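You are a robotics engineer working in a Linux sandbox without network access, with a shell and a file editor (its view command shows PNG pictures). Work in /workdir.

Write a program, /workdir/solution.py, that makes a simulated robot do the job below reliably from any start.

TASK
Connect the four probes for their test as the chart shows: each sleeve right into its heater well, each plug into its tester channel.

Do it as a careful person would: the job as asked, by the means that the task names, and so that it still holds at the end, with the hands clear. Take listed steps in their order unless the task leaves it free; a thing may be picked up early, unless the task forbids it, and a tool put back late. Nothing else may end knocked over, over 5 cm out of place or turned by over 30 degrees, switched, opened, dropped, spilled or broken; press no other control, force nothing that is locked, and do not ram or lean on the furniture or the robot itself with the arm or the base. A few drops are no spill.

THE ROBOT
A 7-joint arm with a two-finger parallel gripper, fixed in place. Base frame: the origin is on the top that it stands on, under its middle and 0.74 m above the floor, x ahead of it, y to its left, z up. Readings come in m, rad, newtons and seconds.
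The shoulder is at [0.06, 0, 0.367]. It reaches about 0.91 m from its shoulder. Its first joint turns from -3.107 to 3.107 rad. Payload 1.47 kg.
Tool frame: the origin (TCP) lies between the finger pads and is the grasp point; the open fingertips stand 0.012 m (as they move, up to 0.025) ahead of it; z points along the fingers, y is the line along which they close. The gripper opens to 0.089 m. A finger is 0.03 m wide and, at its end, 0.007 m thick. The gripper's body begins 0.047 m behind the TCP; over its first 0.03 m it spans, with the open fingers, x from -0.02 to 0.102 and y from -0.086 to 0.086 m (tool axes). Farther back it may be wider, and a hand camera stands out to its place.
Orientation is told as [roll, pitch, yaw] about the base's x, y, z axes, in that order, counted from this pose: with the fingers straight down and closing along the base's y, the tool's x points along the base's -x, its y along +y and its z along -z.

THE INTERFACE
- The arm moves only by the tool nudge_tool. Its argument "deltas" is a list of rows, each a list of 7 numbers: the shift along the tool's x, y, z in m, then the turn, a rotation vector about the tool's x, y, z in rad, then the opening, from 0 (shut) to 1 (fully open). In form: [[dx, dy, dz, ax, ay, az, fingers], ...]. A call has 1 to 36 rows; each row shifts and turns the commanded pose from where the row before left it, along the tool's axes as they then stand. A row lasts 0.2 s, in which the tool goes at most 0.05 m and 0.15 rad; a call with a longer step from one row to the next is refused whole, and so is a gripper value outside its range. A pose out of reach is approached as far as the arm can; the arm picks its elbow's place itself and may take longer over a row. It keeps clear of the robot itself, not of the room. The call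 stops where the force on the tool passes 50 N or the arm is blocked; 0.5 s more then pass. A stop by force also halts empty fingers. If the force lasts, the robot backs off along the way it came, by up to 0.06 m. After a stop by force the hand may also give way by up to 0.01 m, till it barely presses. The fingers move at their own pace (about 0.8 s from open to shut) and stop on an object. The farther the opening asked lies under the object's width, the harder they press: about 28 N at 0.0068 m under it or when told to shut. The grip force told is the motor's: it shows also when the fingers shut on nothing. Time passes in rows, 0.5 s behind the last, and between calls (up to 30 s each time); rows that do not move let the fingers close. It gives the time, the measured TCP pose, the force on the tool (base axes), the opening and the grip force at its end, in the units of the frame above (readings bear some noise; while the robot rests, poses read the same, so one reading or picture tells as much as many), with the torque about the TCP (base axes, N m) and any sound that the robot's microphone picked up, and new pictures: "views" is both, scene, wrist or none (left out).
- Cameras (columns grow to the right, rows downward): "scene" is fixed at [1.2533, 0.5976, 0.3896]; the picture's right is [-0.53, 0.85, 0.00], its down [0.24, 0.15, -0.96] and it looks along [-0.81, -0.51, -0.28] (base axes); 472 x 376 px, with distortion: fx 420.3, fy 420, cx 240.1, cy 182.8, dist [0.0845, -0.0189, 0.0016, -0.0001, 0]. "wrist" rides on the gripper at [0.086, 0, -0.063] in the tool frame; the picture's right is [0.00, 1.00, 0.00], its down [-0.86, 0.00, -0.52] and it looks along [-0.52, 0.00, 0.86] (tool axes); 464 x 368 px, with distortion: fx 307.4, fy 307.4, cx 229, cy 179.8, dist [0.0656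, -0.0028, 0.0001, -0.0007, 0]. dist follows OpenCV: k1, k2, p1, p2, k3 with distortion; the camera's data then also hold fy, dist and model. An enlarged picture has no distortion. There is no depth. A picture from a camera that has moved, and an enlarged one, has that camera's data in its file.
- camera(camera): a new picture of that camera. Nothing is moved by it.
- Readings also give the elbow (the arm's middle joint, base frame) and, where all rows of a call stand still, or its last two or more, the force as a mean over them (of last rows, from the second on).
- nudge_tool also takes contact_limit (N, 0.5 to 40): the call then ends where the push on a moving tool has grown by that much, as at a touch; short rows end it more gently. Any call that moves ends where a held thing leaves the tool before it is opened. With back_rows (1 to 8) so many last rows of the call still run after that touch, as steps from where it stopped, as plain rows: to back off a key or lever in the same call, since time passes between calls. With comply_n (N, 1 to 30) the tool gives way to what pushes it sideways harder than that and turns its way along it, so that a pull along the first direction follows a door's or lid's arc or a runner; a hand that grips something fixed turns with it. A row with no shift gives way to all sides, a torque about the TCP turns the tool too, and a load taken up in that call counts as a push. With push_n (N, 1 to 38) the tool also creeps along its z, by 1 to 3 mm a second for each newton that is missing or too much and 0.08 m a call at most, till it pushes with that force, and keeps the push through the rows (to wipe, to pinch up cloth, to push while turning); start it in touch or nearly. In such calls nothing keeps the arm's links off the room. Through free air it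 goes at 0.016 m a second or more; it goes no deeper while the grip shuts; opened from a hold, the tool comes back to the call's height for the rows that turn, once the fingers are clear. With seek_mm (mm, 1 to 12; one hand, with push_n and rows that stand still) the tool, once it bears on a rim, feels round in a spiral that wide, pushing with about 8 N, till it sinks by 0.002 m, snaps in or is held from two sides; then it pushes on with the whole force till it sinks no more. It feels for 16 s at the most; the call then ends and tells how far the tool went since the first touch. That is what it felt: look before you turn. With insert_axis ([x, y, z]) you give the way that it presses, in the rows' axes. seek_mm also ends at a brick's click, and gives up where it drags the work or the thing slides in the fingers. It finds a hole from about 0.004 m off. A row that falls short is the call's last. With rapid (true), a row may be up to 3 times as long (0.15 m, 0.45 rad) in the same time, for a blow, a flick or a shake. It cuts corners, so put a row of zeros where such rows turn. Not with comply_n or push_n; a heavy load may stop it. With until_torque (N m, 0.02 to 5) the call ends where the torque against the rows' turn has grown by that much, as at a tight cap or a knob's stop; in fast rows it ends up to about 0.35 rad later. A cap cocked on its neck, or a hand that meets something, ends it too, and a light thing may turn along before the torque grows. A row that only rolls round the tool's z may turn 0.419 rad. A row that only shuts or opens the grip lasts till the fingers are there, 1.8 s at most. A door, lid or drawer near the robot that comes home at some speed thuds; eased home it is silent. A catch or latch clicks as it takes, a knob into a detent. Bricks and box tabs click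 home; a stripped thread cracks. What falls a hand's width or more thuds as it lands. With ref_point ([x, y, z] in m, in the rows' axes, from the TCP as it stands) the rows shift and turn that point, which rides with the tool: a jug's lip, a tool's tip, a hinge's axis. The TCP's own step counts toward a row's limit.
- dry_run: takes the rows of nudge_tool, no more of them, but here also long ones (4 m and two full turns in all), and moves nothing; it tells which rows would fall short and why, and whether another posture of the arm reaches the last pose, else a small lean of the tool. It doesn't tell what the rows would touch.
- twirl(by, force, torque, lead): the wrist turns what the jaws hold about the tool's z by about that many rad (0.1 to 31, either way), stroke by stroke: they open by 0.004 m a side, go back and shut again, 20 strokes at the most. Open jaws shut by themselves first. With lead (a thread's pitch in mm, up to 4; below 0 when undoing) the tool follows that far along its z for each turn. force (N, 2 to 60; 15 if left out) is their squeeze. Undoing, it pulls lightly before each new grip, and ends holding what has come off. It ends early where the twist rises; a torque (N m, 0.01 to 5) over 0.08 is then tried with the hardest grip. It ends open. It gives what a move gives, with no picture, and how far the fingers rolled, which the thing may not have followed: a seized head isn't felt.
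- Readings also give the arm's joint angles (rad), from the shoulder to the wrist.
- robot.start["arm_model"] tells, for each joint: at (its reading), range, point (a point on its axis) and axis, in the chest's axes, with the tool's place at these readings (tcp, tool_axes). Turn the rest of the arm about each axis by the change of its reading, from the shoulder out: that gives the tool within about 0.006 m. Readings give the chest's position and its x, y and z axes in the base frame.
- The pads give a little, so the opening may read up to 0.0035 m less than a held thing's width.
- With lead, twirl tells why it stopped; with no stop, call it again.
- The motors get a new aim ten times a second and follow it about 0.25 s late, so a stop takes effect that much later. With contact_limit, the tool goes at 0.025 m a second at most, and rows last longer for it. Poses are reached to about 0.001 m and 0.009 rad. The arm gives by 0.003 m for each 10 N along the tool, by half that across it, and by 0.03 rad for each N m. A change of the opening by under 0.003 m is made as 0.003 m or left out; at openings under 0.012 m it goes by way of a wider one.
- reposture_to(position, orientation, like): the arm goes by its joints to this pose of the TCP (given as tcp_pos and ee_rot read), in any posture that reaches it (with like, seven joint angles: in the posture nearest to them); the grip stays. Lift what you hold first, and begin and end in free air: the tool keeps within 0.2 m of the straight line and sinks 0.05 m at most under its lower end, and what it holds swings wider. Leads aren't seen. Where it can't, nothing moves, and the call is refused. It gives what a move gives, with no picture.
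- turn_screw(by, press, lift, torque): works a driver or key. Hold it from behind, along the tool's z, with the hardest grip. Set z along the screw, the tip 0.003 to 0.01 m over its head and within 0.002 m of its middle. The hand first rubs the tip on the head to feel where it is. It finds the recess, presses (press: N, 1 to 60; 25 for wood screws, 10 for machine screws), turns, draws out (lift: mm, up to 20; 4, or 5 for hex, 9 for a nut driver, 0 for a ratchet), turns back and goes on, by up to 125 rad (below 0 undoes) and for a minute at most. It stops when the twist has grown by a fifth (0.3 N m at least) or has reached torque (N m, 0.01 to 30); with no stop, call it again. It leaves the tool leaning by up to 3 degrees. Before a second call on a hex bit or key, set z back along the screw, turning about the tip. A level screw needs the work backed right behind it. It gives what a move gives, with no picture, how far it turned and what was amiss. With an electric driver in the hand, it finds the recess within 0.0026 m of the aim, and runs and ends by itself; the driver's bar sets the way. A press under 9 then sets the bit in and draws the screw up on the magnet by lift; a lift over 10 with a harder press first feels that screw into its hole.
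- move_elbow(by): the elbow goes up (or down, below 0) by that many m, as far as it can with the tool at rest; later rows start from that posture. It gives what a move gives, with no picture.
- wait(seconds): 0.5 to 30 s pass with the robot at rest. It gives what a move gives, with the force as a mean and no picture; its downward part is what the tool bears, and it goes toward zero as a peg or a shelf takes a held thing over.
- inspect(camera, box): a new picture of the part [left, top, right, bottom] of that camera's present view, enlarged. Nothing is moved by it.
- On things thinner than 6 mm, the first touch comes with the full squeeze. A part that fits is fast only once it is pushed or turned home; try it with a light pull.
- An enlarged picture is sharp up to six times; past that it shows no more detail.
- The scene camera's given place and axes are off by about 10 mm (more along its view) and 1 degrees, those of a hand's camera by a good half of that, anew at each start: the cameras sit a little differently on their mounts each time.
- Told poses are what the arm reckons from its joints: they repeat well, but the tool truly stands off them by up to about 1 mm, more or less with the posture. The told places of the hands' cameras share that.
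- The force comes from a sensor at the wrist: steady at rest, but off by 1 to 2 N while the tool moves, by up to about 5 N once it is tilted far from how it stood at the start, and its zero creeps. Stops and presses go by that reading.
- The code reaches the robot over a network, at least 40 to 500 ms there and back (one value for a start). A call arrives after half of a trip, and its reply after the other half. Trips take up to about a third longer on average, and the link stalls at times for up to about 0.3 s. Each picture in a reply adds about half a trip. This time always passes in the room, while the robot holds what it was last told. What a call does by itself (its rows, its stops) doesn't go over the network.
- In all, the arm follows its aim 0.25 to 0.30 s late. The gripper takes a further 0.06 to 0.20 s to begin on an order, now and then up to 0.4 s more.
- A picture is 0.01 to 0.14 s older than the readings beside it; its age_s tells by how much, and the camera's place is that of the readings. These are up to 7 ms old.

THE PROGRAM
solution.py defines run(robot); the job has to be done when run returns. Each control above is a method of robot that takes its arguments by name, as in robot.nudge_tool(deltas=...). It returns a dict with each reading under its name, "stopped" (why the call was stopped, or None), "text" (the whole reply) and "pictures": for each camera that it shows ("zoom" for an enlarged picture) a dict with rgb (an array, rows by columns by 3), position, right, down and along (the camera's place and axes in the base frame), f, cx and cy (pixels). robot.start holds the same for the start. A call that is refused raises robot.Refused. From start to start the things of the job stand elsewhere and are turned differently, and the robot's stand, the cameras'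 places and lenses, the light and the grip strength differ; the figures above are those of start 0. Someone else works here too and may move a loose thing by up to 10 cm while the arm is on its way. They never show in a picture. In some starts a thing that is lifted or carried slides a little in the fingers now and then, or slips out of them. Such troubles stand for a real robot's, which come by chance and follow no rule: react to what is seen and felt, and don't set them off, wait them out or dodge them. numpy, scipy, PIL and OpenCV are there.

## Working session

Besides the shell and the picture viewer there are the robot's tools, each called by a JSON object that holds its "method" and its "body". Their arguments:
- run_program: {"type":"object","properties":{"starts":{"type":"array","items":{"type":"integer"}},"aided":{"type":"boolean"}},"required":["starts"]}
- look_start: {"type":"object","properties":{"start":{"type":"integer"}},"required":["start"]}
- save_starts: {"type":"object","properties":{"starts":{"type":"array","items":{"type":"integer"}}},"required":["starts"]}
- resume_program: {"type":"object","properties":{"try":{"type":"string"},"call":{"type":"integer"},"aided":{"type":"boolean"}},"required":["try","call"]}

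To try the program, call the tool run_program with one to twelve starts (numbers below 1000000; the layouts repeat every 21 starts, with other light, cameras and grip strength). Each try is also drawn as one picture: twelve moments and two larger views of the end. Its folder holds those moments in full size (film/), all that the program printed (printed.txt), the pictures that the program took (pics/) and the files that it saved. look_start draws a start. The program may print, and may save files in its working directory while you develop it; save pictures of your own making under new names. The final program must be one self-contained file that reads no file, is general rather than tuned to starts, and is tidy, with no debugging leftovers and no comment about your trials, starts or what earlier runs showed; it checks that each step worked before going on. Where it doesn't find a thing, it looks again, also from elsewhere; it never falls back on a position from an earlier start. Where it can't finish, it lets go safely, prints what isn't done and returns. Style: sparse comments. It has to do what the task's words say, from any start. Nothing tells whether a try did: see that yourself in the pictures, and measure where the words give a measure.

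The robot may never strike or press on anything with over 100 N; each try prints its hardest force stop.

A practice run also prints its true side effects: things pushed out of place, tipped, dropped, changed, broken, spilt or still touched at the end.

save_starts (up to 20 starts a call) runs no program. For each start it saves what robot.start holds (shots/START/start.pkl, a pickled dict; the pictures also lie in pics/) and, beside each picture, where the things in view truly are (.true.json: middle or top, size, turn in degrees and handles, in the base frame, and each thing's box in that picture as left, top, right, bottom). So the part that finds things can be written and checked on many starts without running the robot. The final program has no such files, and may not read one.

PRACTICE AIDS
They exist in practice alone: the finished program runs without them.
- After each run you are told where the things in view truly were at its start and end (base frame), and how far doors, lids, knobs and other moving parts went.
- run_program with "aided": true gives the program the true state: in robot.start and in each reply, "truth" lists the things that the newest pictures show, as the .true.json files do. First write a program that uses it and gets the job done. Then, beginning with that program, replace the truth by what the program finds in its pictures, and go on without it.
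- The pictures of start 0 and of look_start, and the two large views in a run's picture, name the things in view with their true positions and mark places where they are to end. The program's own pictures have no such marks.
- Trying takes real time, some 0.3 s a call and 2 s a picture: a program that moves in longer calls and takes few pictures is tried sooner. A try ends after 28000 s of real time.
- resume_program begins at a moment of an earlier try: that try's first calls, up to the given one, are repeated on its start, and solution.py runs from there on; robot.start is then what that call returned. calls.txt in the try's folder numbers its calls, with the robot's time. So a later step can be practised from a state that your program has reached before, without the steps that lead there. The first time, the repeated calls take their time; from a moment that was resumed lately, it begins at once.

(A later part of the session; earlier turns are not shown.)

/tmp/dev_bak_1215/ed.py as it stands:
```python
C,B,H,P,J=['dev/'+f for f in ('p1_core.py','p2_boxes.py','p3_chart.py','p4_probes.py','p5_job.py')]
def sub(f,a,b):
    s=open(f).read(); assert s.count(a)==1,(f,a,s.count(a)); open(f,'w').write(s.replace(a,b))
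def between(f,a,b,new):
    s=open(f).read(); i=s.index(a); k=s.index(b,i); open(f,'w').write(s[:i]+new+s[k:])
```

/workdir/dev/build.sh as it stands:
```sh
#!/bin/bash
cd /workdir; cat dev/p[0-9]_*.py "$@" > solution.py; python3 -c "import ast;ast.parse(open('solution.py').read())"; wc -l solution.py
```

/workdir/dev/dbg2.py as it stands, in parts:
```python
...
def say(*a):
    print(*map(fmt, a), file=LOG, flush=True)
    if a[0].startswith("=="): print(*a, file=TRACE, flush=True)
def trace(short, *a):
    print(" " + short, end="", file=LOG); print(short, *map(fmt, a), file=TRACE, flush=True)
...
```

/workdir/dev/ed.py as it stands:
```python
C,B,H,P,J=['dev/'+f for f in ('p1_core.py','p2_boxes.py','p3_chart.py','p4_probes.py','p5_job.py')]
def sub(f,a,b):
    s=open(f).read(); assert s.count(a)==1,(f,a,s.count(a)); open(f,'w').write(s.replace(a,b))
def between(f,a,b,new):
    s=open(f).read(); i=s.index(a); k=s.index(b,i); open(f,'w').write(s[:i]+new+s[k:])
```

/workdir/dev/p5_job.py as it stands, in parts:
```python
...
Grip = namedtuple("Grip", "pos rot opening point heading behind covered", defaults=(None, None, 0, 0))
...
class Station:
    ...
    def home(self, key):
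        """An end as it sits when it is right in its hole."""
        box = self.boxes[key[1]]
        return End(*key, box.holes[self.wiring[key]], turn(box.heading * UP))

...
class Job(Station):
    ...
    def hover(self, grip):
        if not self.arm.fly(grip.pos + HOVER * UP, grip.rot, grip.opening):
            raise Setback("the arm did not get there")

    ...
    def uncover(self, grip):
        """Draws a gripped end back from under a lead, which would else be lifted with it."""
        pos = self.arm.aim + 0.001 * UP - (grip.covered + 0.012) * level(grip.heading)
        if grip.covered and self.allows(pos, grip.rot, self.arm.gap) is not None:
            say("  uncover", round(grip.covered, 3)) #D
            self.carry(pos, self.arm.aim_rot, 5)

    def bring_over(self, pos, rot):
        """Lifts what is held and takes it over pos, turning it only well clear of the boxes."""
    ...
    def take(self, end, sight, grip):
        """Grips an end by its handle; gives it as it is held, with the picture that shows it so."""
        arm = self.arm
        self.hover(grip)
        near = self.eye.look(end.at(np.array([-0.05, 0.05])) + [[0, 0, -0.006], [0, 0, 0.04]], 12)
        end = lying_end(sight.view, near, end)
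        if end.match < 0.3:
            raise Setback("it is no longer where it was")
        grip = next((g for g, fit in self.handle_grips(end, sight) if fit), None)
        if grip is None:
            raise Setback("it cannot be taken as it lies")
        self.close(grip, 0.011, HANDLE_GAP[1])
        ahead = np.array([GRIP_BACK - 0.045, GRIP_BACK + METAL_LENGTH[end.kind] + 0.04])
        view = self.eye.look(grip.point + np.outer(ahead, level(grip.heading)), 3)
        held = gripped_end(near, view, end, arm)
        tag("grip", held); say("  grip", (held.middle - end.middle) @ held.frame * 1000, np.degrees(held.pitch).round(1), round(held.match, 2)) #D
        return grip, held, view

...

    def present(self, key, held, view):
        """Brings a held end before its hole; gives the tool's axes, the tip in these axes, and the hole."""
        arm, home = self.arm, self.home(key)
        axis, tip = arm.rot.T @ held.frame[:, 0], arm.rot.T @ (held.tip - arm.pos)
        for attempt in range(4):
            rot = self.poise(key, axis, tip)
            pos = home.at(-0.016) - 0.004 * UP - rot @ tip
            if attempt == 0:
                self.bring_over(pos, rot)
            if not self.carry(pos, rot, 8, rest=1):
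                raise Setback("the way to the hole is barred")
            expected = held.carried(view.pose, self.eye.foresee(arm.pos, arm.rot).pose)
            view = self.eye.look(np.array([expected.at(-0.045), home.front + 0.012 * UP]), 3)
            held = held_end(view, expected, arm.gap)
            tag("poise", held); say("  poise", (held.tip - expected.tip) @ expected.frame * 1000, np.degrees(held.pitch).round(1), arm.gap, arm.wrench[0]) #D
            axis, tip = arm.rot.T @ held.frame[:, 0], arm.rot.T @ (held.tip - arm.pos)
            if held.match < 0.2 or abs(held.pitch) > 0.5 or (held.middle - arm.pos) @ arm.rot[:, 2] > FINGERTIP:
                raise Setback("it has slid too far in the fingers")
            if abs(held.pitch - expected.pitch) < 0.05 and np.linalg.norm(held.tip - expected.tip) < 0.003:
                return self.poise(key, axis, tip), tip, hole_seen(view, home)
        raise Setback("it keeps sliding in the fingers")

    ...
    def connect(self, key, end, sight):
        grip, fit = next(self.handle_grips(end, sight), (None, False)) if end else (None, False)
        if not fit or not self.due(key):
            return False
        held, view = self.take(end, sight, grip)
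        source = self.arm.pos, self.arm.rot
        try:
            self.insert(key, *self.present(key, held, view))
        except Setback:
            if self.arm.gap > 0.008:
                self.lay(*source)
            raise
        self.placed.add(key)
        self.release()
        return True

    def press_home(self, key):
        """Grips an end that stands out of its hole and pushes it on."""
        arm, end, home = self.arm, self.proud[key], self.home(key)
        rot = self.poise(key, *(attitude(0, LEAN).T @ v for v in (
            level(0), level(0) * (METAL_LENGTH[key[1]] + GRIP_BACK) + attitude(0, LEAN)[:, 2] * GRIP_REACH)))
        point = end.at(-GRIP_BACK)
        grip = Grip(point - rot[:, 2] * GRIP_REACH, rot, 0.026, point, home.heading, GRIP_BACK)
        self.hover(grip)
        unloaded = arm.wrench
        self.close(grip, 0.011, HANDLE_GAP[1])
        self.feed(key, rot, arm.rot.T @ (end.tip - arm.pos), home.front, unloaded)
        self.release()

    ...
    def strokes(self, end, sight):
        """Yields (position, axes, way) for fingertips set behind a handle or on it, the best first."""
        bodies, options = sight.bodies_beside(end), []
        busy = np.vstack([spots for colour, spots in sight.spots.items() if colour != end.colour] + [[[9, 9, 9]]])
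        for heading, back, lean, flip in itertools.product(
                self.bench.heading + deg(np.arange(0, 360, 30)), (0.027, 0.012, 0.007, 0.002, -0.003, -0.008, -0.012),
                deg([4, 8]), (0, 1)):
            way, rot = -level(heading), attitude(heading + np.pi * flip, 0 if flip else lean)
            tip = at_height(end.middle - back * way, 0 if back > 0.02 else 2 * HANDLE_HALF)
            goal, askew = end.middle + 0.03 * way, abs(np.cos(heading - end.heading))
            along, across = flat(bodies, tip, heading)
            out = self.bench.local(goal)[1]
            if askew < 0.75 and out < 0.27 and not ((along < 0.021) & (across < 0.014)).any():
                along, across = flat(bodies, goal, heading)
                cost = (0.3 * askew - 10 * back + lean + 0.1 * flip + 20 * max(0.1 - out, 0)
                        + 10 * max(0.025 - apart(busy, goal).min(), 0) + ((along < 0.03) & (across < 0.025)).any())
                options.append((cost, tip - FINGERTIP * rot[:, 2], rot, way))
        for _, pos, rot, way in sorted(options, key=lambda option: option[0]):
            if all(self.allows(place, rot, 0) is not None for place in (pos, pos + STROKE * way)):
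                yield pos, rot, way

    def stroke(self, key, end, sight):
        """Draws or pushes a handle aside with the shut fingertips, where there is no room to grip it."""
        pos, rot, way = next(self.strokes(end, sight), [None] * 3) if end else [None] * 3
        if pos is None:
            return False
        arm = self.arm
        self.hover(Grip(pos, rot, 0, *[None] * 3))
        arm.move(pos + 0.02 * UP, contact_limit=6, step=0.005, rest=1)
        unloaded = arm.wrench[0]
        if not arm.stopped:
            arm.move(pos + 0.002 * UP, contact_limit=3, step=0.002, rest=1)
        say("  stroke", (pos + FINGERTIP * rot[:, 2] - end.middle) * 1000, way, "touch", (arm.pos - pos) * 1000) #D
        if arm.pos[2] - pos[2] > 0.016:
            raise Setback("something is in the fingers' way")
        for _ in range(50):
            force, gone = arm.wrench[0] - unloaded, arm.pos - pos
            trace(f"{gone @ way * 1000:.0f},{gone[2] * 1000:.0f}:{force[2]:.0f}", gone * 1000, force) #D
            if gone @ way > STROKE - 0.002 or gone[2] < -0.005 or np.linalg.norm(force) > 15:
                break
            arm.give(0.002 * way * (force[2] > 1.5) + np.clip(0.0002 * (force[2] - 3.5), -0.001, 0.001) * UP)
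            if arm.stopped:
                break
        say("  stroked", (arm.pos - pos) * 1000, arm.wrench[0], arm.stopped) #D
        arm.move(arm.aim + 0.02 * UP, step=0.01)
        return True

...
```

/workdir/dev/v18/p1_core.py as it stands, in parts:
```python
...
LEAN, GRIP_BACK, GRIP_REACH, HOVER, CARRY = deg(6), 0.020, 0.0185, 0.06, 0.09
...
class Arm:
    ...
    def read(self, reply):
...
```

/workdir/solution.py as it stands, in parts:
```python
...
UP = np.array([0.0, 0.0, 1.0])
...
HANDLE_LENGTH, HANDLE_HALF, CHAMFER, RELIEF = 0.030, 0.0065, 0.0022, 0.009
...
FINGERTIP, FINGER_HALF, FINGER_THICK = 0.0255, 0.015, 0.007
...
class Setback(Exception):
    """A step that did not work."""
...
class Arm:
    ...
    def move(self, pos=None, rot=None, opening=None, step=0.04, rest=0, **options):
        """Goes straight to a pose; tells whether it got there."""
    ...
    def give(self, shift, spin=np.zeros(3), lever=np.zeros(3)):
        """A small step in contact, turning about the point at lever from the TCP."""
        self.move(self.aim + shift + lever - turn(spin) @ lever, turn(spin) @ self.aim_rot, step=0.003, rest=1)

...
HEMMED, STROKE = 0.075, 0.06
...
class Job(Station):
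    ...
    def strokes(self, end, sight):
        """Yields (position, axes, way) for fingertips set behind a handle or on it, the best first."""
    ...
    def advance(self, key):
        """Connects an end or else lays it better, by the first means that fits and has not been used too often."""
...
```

```bash
cd /workdir; python3 - <<'EOF'
exec(open('dev/ed.py').read())
sub(J,'def present(self, key, held, view):','def present(self, key, grip, held, view):')
sub(J,'''            if attempt == 0:
                self.bring_over(pos, rot)''','''            if attempt == 0:
                self.uncover(grip)
                self.bring_over(pos, rot)''')
sub(J,'''        held, view = self.take(end, sight, grip)
''','''        taken = self.take(end, sight, grip)
''')
sub(J,'self.present(key, held, view))','self.present(key, *taken))')
sub(J,'gives it as it is held, with the picture that shows it so.','gives the grip, the end as it is held, and the picture that shows it so.')
sub(J,'self.hover(Grip(pos, rot, 0, *[None] * 3))','self.hover(Grip(pos, rot, 0))')
sub(J,'grip = Grip(point - rot[:, 2] * GRIP_REACH, rot, 0.026, point, home.heading, GRIP_BACK)','grip = Grip(point - rot[:, 2] * GRIP_REACH, rot, 0.026)')
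# strokes
sub(J,'goal, askew = end.middle + 0.03 * way, abs(np.cos(heading - end.heading))','goal, askew = end.middle + 0.045 * way, abs(np.cos(heading - end.heading))')
sub(J,'if askew < 0.75 and out < 0.27 and not','if askew < 0.75 and out < 0.255 and not')
EOF
grep -n "STROKE" dev/p5_job.py; grep -h -A3 "^  stroke " runs/029*/log.txt | cut -c1-420 | head -70
```

```text
5:HEMMED, STROKE = 0.075, 0.06
592:            if all(self.allows(place, rot, 0) is not None for place in (pos, pos + STROKE * way)):
612:            if gone @ way > STROKE - 0.002 or gone[2] < -0.005 or np.linalg.norm(force) > 15:
  stroke [0.1 -12.0 6.5] [-0.0 1.0 -0.0] touch [-0.1 0.5 2.2]
 1,2:-0 1,1:-0 1,0:0 1,0:0 1,-0:2 1,-0:4 3,0:3 5,0:3 7,0:3 9,0:3 11,0:6 13,0:3 15,0:3 18,0:3 20,0:4 21,0:3 24,-0:3 25,0:3 27,0:4 29,0:4 31,0:4 33,0:3 35,0:4 37,0:3 39,0:3 41,0:3 43,0:3 45,0:4 47,0:5 50,0:3 52,0:3 54,0:3 55,0:3 57,0:3 60,0:5  stroked [-0.3 59.5 0.2] [0.1 -2.5 5.5] None
 [21] [22]loose rp(220,190,166) bp(211,226,174) rs(653,74,-18) gp(371,118,160) yp(420,78,-176) gs(706,127,-36) bs(658,177,-13) ys(863,121,11)
== 163s green sleeve 0  call 127
--
  stroke [-1.5 2.6 6.5] [-0.504  0.864 -0.   ] touch [0.5 -0.4 2.9]
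 -1,3:0 -1,2:0 -0,1:0 -1,1:0 -0,-0:1 -1,-1:1 -1,-1:1 -1,-1:3 1,-1:3 3,-1:3 5,-1:3 7,-1:3 8,-1:5 11,-1:3 13,-1:3 15,-1:3 17,-1:3 19,-1:4 21,-1:4 23,-1:3 25,-1:4 26,-1:3 29,-1:3 31,-1:3 32,-1:3 35,-1:3 36,-1:6 39,-1:3 40,-1:3 42,-1:4 44,-1:4 46,-1:4 48,-1:5 49,-1:4 52,-1:2 53,-1:5 56,-1:4 58,-1:2 59,-1:5  stroked [-30.6 50.7 -1.1] [0.9 -5.1 4.9] None
  HEARD heard: pop
  STOP 381 stopped in row 1: the force on the tool passed its limit at 51 N (the readings are from after the stop); the commanded pose is now the measured one
--
  stroke [0.0 -2.0 6.5] [-0.0 1.0 -0.0] touch [-0.5 -0.7 1.5]
 -1,1:0 -1,0:0 -1,0:0 -1,-0:2 -1,-0:2 -1,-0:4 0,-0:4 3,-1:4 5,-1:4 7,-0:3 9,-1:4 11,-0:4 13,-1:-0 13,-1:3 14,-1:4 16,-1:4 19,-1:4 21,-1:4 23,-1:4 24,-0:4 27,-1:4 29,-1:4 31,-1:4 33,-1:4 35,-1:4 36,-0:4 40,-1:-0 40,-1:3 41,-1:3 42,-1:3 45,-1:3 47,-1:4 49,-1:4 51,-1:4 53,-1:4 55,-1:4 58,-1:3 59,-1:0  stroked [-1.2 58.8 -1.2] [ 0.6 -0.6  0.5] None
 [94] [95]loose bp(211,226,174) bs(657,179,-8) yp(296,118,178)
== 920s blue sleeve 0  call 645
--
  stroke [-0.0 -12.0 6.5] [0.0 1.0 -0.0] touch [0.4 0.8 2.5]
 1,2:0 1,1:-0 1,0:0 1,-0:0 1,-0:1 1,-0:2 2,0:5 3,0:4 5,0:4 7,0:3 10,0:3 11,-0:4 14,0:4 16,0:3 17,0:4 20,0:3 21,0:5 24,0:3 26,0:3 27,-0:3 29,-0:4 33,-0:3 34,-0:3 36,-0:4 37,-0:3 40,-0:4 43,-0:3 43,-0:4 45,-0:5 48,-0:3 50,-0:3 52,-0:3 54,-0:4 56,-0:3 58,-0:2  stroked [-0.2 58.0 -0.1] [0.7 -1.3 2.6] None
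 [16] [17]loose rp(215,204,174) rs(663,159,-7) gp(285,77,175) bp(320,254,177) bs(769,243,-3) gs(734,88,-1) yp(419,170,167) ys(857,72,-14)
== 126s green sleeve 0  call 99
--
  stroke [-1.7 1.0 6.5] [ 0.866 -0.501 -0.   ] touch [0.1 0.2 2.7]
 -0,3:0 -0,2:-0 0,1:-0 0,1:-0 0,-1:-0 0,-2:1 0,-2:1 0,-2:3 2,-1:4 3,-1:4 6,-1:4 8,-1:4 10,-1:5 12,-2:4 14,-1:4 16,-1:4 18,-1:4 20,-1:4 22,-1:1 22,-1:4 23,-1:4 26,-1:4 28,-1:4 30,-1:4 33,-1:4 34,-1:4 37,-1:0 36,-1:3 38,-1:4 40,-1:4 42,-1:4 44,-1:4 46,-2:4 48,-2:4 49,-1:4 51,-1:5 54,-1:0 54,-1:3 55,-1:4 58,-1:4 59,-1:4  stroked [51.2 -29.8 -1.4] [-1.4 1.8 4.6] None
 [29] [30]loose bp(208,137,-175) rp(287,113,174) bs(656,177,4) yp(385,127,176) gp(313,60,-153) ys(831,94,-6) rs(729,161,11)
== 299s green plug 0  call 198
--
  stroke [0.0 27.0 -6.5] [-0.0 -1.0 -0.0] touch [-0.4 0.5 2.5]
 -0,3:0 -1,1:-0 -0,1:-0 -1,-1:-0 -1,-1:-0 -1,-1:1 -1,-1:1 -1,-1:3 1,-1:2 2,-1:5 5,-1:3 6,-1:5 9,-1:3 11,-1:3 13,-1:6 15,-1:3 17,-1:3 20,-1:3 21,-1:3 23,-1:3 25,-1:6 27,-1:4 30,-1:4 31,-1:4 33,-1:3 35,-1:4 37,-1:3 39,-1:3 42,-1:4 43,-1:3 46,-1:4 47,-1:4 49,-1:3 51,-1:4 53,-1:3 55,-1:3 57,-1:3 60,-1:3  stroked [-0.5 -60.0 -1.0] [0.0 3.1 3.7] None
 [47] [48]loose bp(214,134,155) bs(640,177,16) rp(367,67,-148) ys(833,94,-6) yp(397,75,-154)
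== 505s red plug 0  call 341
--
  stroke [-0.0 -27.0 -6.5] [0.0 1.0 -0.0] touch [-0.0 0.7 1.5]
 1,1:0 1,0:0 1,1:0 -0,-0:0 -0,-0:2 2,-0:2 3,-0:3 6,-0:2 7,-0:5 10,-0:3 12,-0:4 14,-0:3 16,-0:4 18,-0:3 21,-0:5 23,-0:3 24,-0:3 27,-0:3 28,-0:3 29,-0:5 32,-0:3 34,-0:4 37,-0:3 38,-0:4 40,-0:3 42,-0:4 44,-0:4 47,-0:3 48,-0:3 51,-0:4 52,-0:3 54,-0:5 56,-0:3 58,-0:4  stroked [0.5 58.5 -0.4] [-0.8 -2.5 3.4] None
 [174] [175]loose ys(691,278,38)
== 1832s yellow sleeve 10  call 1090
--
  stroke [0.0 27.0 -6.5] [-0.0 -1.0 -0.0] touch [-0.1 0.7 2.1]
 -1,2:0 -1,2:0 -1,1:-0 -1,0:-0 -1,-0:1 -1,-0:1 -1,-0:2 1,-0:2 2,-0:3 4,-0:3 7,-0:4 8,-0:4 11,-0:4 13,-0:3 15,-0:3 17,-0:4 19,-0:4 22,-0:3 23,-0:4 25,-0:3 27,-0:4 29,-0:3 31,-1:4 33,-0:4 35,-0:3 38,-0:3 39,-0:5 42,-0:3 44,-0:3 45,-0:3 48,-0:3 49,-0:3 51,-0:5 53,-0:3 55,-0:3 58,-0:4 60,-0:3  stroked [-0.5 -60.5 -0.2] [-0.8 1.7 2.2] None
 [189] [190]loose ys(709,165,-47)
== 2028s yellow sleeve 14  call 1209
--
  stroke [-0.0 -27.0 -6.5] [0.0 1.0 -0.0] touch [0.8 0.4 1.8]
 0,2:-0 0,1:-0 0,-0:0 0,-0:0 0,-0:2 0,-0:3 3,-0:4 5,-0:3 7,-0:3 9,-0:5 11,-0:3 14,-0:3 15,-0:3 17,-0:5 20,-0:3 22,-0:3 24,-0:3 26,-0:5 27,-0:3 30,-0:4 32,-0:4 34,-0:3 36,-0:3 38,-0:3 40,-0:5 41,-0:3 44,-0:4 46,-0:4 47,-0:4 50,-0:3 52,-0:3 54,-0:4 56,-0:4 59,-0:3  stroked [0.6 58.7 -0.2] [-1.4 -2.3 2.6] None
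 [204] [205]loose
== 2199s yellow sleeve 18  call 1317
--
  stroke [-6.0 10.4 6.5] [-0.5    0.866 -0.   ] touch [-0.6 0.4 2.0]
 1,2:-0 1,1:0 1,0:0 1,0:0 1,-1:0 1,-2:1 1,-2:1 1,-2:4 3,-2:3 4,-2:3 6,-3:3 9,-3:-0 9,-3:2 11,-3:3 13,-3:4 16,-4:3 17,-4:0 17,-5:0 17,-6:-0  stroked [-8.6 14.4 -5.6] [-0.1  0.4 -0.2] None
 [18] [19]loose rs(732,142,0) bp(229,250,177) gs(658,80,4) gp(210,59,-177) bs(674,196,-18) rp(328,-13,-133) ys(781,246,3) yp(337,175,-171)
== 115s red plug 0  call 92
--
  stroke [-6.0 10.4 6.5] [-0.5    0.866 -0.   ] touch [-0.4 0.1 1.8]
 0,2:-0 0,1:-0 0,-0:-0 0,-0:-0 0,-1:-0 0,-2:1 0,-2:1 0,-2:4 2,-2:4 5,-2:-0 5,-2:3 6,-2:4 8,-3:2 10,-3:3 13,-3:-0 12,-3:2 14,-4:0 14,-5:0  stroked [-7.2 12.4 -5.4] [-0.3  0.   0.2] None
 [21] [22]loose bp(229,250,177) rs(731,141,-0) gs(658,80,4) bs(674,196,-18) gp(210,60,-178) rp(327,-12,-133) yp(338,175,-171) ys(780,247,8)
== 161s red plug 1  call 125
--
  stroke [-0.0 -8.0 6.5] [-0.0 -1.0 -0.0] touch [0.3 0.8 2.6]
 -1,3:-0 -1,2:-0 -1,2:-0 -1,1:-0 -1,-0:-0 -1,-0:-0 -1,-1:1 -1,-1:4 -0,-1:3 2,-1:4 4,-1:3 6,-1:3 8,-1:3 10,-1:3 12,-1:3 14,-1:4  STOP 165 stopped in row 2: the force on the tool passed its limit at 50 N (the readings are from after the stop); the commanded pose is now the measured one
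  stroked [0.4 -15.6 -1.2] [-0.5 0.3 1.5] stopped in row 2: the force on the tool passed its limit at 50 N (the readings are from after the stop); the commanded pose is now the measured one
 [30] [31]loose rp(308,78,-161) bp(219,214,-171) gp(321,165,165) gs(763,95,-3) bs(663,281,11) yp(296,113,169) ys(740,139,9)
--
  stroke [0.0 -2.0 6.5] [-0.0 1.0 -0.0] touch [-0.6 0.5 1.4]
 1,1:0 1,2:0 0,0:0 0,-0:2 0,-0:2 1,-0:3 4,-0:3 5,-0:3 8,-0:3 8,0:5 11,-0:3 13,-0:3 15,0:3 17,0:4 19,-0:4 22,-0:3 23,-0:4 25,-0:3 27,0:3 29,-0:5 32,-0:3 33,-0:3 36,-0:3 37,-0:5 39,-0:3 42,0:3 43,-0:3 46,0:3 46,-0:5 50,-0:3 52,0:3 54,0:3 55,0:5 58,0:3 59,-0:3  stroked [-0.4 59.2 -0.0] [-0.6 -1.4 3.3] None
 [16] [17]loose bp(208,285,176) rs(603,83,1) yp(290,102,-158) rp(158,25,-175) gp(215,176,173) gs(655,104,-0) ys(724,211,12) bs(656,255,-5)
== 115s red sleeve 0  call 99
```

```bash
cd /workdir; python3 - <<'EOF'
import glob,re,numpy as np
for f in sorted(glob.glob('runs/029*/trace.txt')):
    cur=[]
    for l in list(open(f))+['==']:
        m=re.match(r'^-?\d+,-?\d+:-?\d+ \[(.*?)\] \[(.*?)\]',l)
        if m:
            F=np.array(m.group(2).split(),float); cur.append(np.hypot(*F[:2]))
        elif l.startswith('==') and cur:
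            print(f[5:17],len(cur),' '.join(f'{v:.0f}' for v in cur), '| max %.1f'%max(cur)); cur=[]
EOF
```

```text
029_start210 35 0 1 1 1 0 3 2 2 3 2 3 2 2 2 2 2 2 2 3 2 2 2 2 2 2 2 2 2 3 2 2 2 2 2 3 | max 3.0
029_start210 39 0 0 0 0 0 0 0 0 1 1 1 1 2 1 1 1 1 1 1 1 2 1 1 1 1 1 2 2 3 4 4 4 5 5 4 6 4 3 5 | max 5.9
029_start210 38 0 0 0 0 0 1 2 1 2 1 2 1 1 0 2 2 2 2 1 2 2 2 2 2 2 2 0 0 1 2 2 2 2 1 2 2 0 1 | max 2.0
029_start211 35 1 0 1 1 0 1 3 2 2 2 2 2 2 1 2 2 3 2 2 2 2 1 2 2 2 2 1 2 3 2 2 2 3 2 2 | max 2.7
029_start214 41 0 0 0 0 0 0 0 1 2 2 2 2 2 2 2 2 2 1 1 1 2 2 2 2 1 2 0 1 2 2 2 2 2 2 2 3 0 1 3 2 2 | max 2.7
029_start214 38 0 0 1 0 0 0 0 1 1 3 2 3 2 2 2 2 2 2 2 2 3 3 2 2 3 2 2 2 2 2 2 2 2 2 3 2 2 2 | max 3.1
029_start214 34 0 0 0 0 1 2 2 2 3 2 2 2 2 2 3 2 2 2 2 3 2 2 2 2 2 2 2 2 2 2 2 3 2 2 | max 3.2
029_start214 37 0 0 0 0 0 0 0 2 2 3 2 3 3 2 2 3 3 2 2 2 3 2 2 2 2 2 3 2 2 2 2 2 3 2 2 2 2 | max 2.8
029_start214 34 0 0 0 0 1 2 2 1 2 3 2 2 2 3 2 2 2 3 2 2 2 2 2 2 3 2 2 2 2 2 2 2 2 2 | max 3.3
029_start215 19 0 0 0 0 0 0 0 1 0 1 1 0 1 1 2 1 0 0 0 | max 2.1
029_start215 18 0 0 0 1 1 0 1 1 2 0 0 2 1 1 0 1 0 0 | max 2.1
029_start219 16 0 0 0 0 0 0 0 0 2 2 2 2 2 2 2 2 | max 2.1
029_start221 35 0 0 0 1 0 1 1 1 1 3 2 1 2 2 2 2 2 1 1 2 1 1 2 3 1 2 2 2 3 1 1 1 2 2 2 | max 2.7
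```

```bash
cd /workdir; python3 - <<'EOF'
exec(open('dev/ed.py').read())
between(J,'    def stroke(self, key, end, sight):','    def advance(self, key):','''    def rub(self, pos, way, unloaded):
        """Draws a handle along under the fingertips with a light, steady press."""
        arm = self.arm
        for _ in range(50):
            force, gone = arm.wrench[0] - unloaded, arm.pos - pos
            trace(f"{gone @ way * 1000:.0f},{gone[2] * 1000:.0f}:{force[2]:.0f}", gone * 1000, force) #D
            if gone @ way > STROKE - 0.002 or gone[2] < -0.005 or np.hypot(*force[:2]) > 3.8 or force[2] > 15:
                return
            arm.give(0.002 * way * (force[2] > 1.5) + np.clip(0.0002 * (force[2] - 3.5), -0.001, 0.001) * UP)
            if arm.stopped:
                return

    def stroke(self, key, end, sight):
        """Draws or pushes a handle aside with the shut fingertips, where there is no room to grip it."""
        pos, rot, way = next(self.strokes(end, sight), [None] * 3) if end else [None] * 3
        if pos is None:
            return False
        arm = self.arm
        self.hover(Grip(pos, rot, 0))
        arm.move(pos + 0.02 * UP, contact_limit=6, step=0.005, rest=1)
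        unloaded = arm.wrench[0]
        if not arm.stopped:
            arm.move(pos + 0.002 * UP, contact_limit=3, step=0.002, rest=1)
        say("  stroke", (pos + FINGERTIP * rot[:, 2] - end.middle) * 1000, way, "touch", (arm.pos - pos) * 1000) #D
        if arm.pos[2] - pos[2] > 0.016:
            raise Setback("something is in the fingers' way")
        if arm.pos[2] < FINGERTIP + HANDLE_HALF:
            arm.move(arm.aim + STROKE * way, contact_limit=4, step=0.004)
        else:
            self.rub(pos, way, unloaded)
        say("  stroked", (arm.pos - pos) * 1000, arm.wrench[0], arm.stopped) #D
        arm.move(arm.aim + 0.02 * UP, step=0.01)
        return True

''')
EOF
dev/build.sh dev/dbg2.py; python3 -m pyflakes solution.py 2>&1 | head; cat dev/brief.py; cat dev/sum.sh
```

```text
1514 solution.py
python3.13: No module named pyflakes
import sys,glob,re
for r in sorted(glob.glob(sys.argv[1]+'_*'),key=lambda r:int(r.split('start')[1])):
    out=[]
    try: T=open(r+'/log.txt').read()
    except Exception: print(r,'no log'); continue
    for blk in T.split('== ')[1:]:
        h=blk.split(); k=h[1][0]+h[2][0]; ev=''
        if 'PROUD' in blk.split('\n')[0]: ev+='P'
        if '  stroke ' in blk: ev+='S'
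        elif '  shift ' in blk: ev+='L' if '  lead ' in blk else 'T' if blk.count(' above ')>1 or (' above ' in blk and h[2] not in blk.split(' above ')[1][:22]) else 'H'
        for m in re.findall(r'feed \[.*?\] (snap|NOSNAP)',blk): ev+='+' if m=='snap' else '-'
        if 'seek' in blk: ev+='s'
        if blk.count('  poise ')>1: ev+='r'*(blk.count('  poise ')-1)
        if 'LOST' in blk: ev+='!LOST'
        if 'HEARD' in blk: ev+='!'+re.search(r'HEARD heard: (.*)',blk).group(1)[:12]
        if 'STOP' in blk: ev+='!STOP'
        m=re.search(r'SETBACK (.*)',blk)
        if m: ev+='('+' '.join(m.group(1).split()[-3:])+')'
        out.append(k+ev)
    print(r.split('start')[1]+':',' '.join(out),'|',' '.join(T.strip().split('\n')[-1].split()[:2]))
#!/bin/bash
# compact log of one run
grep -v "^  down\|^  gap\|  seat\|^  raw\|^  hole\|  near \|  grip \|  poise \|^rms\|^chart" $1/log.txt | sed 's/ [-0-9.:]* *[-0-9.: ]*  feed/ feed/; s/above ([^)]*)/above/; s/room \([0-9.]\{5\}\)[0-9]* behind \([0-9.]\{1,5\}\)[0-9]*/room \1 behind \2/' | cut -c1-${2:-170}
```

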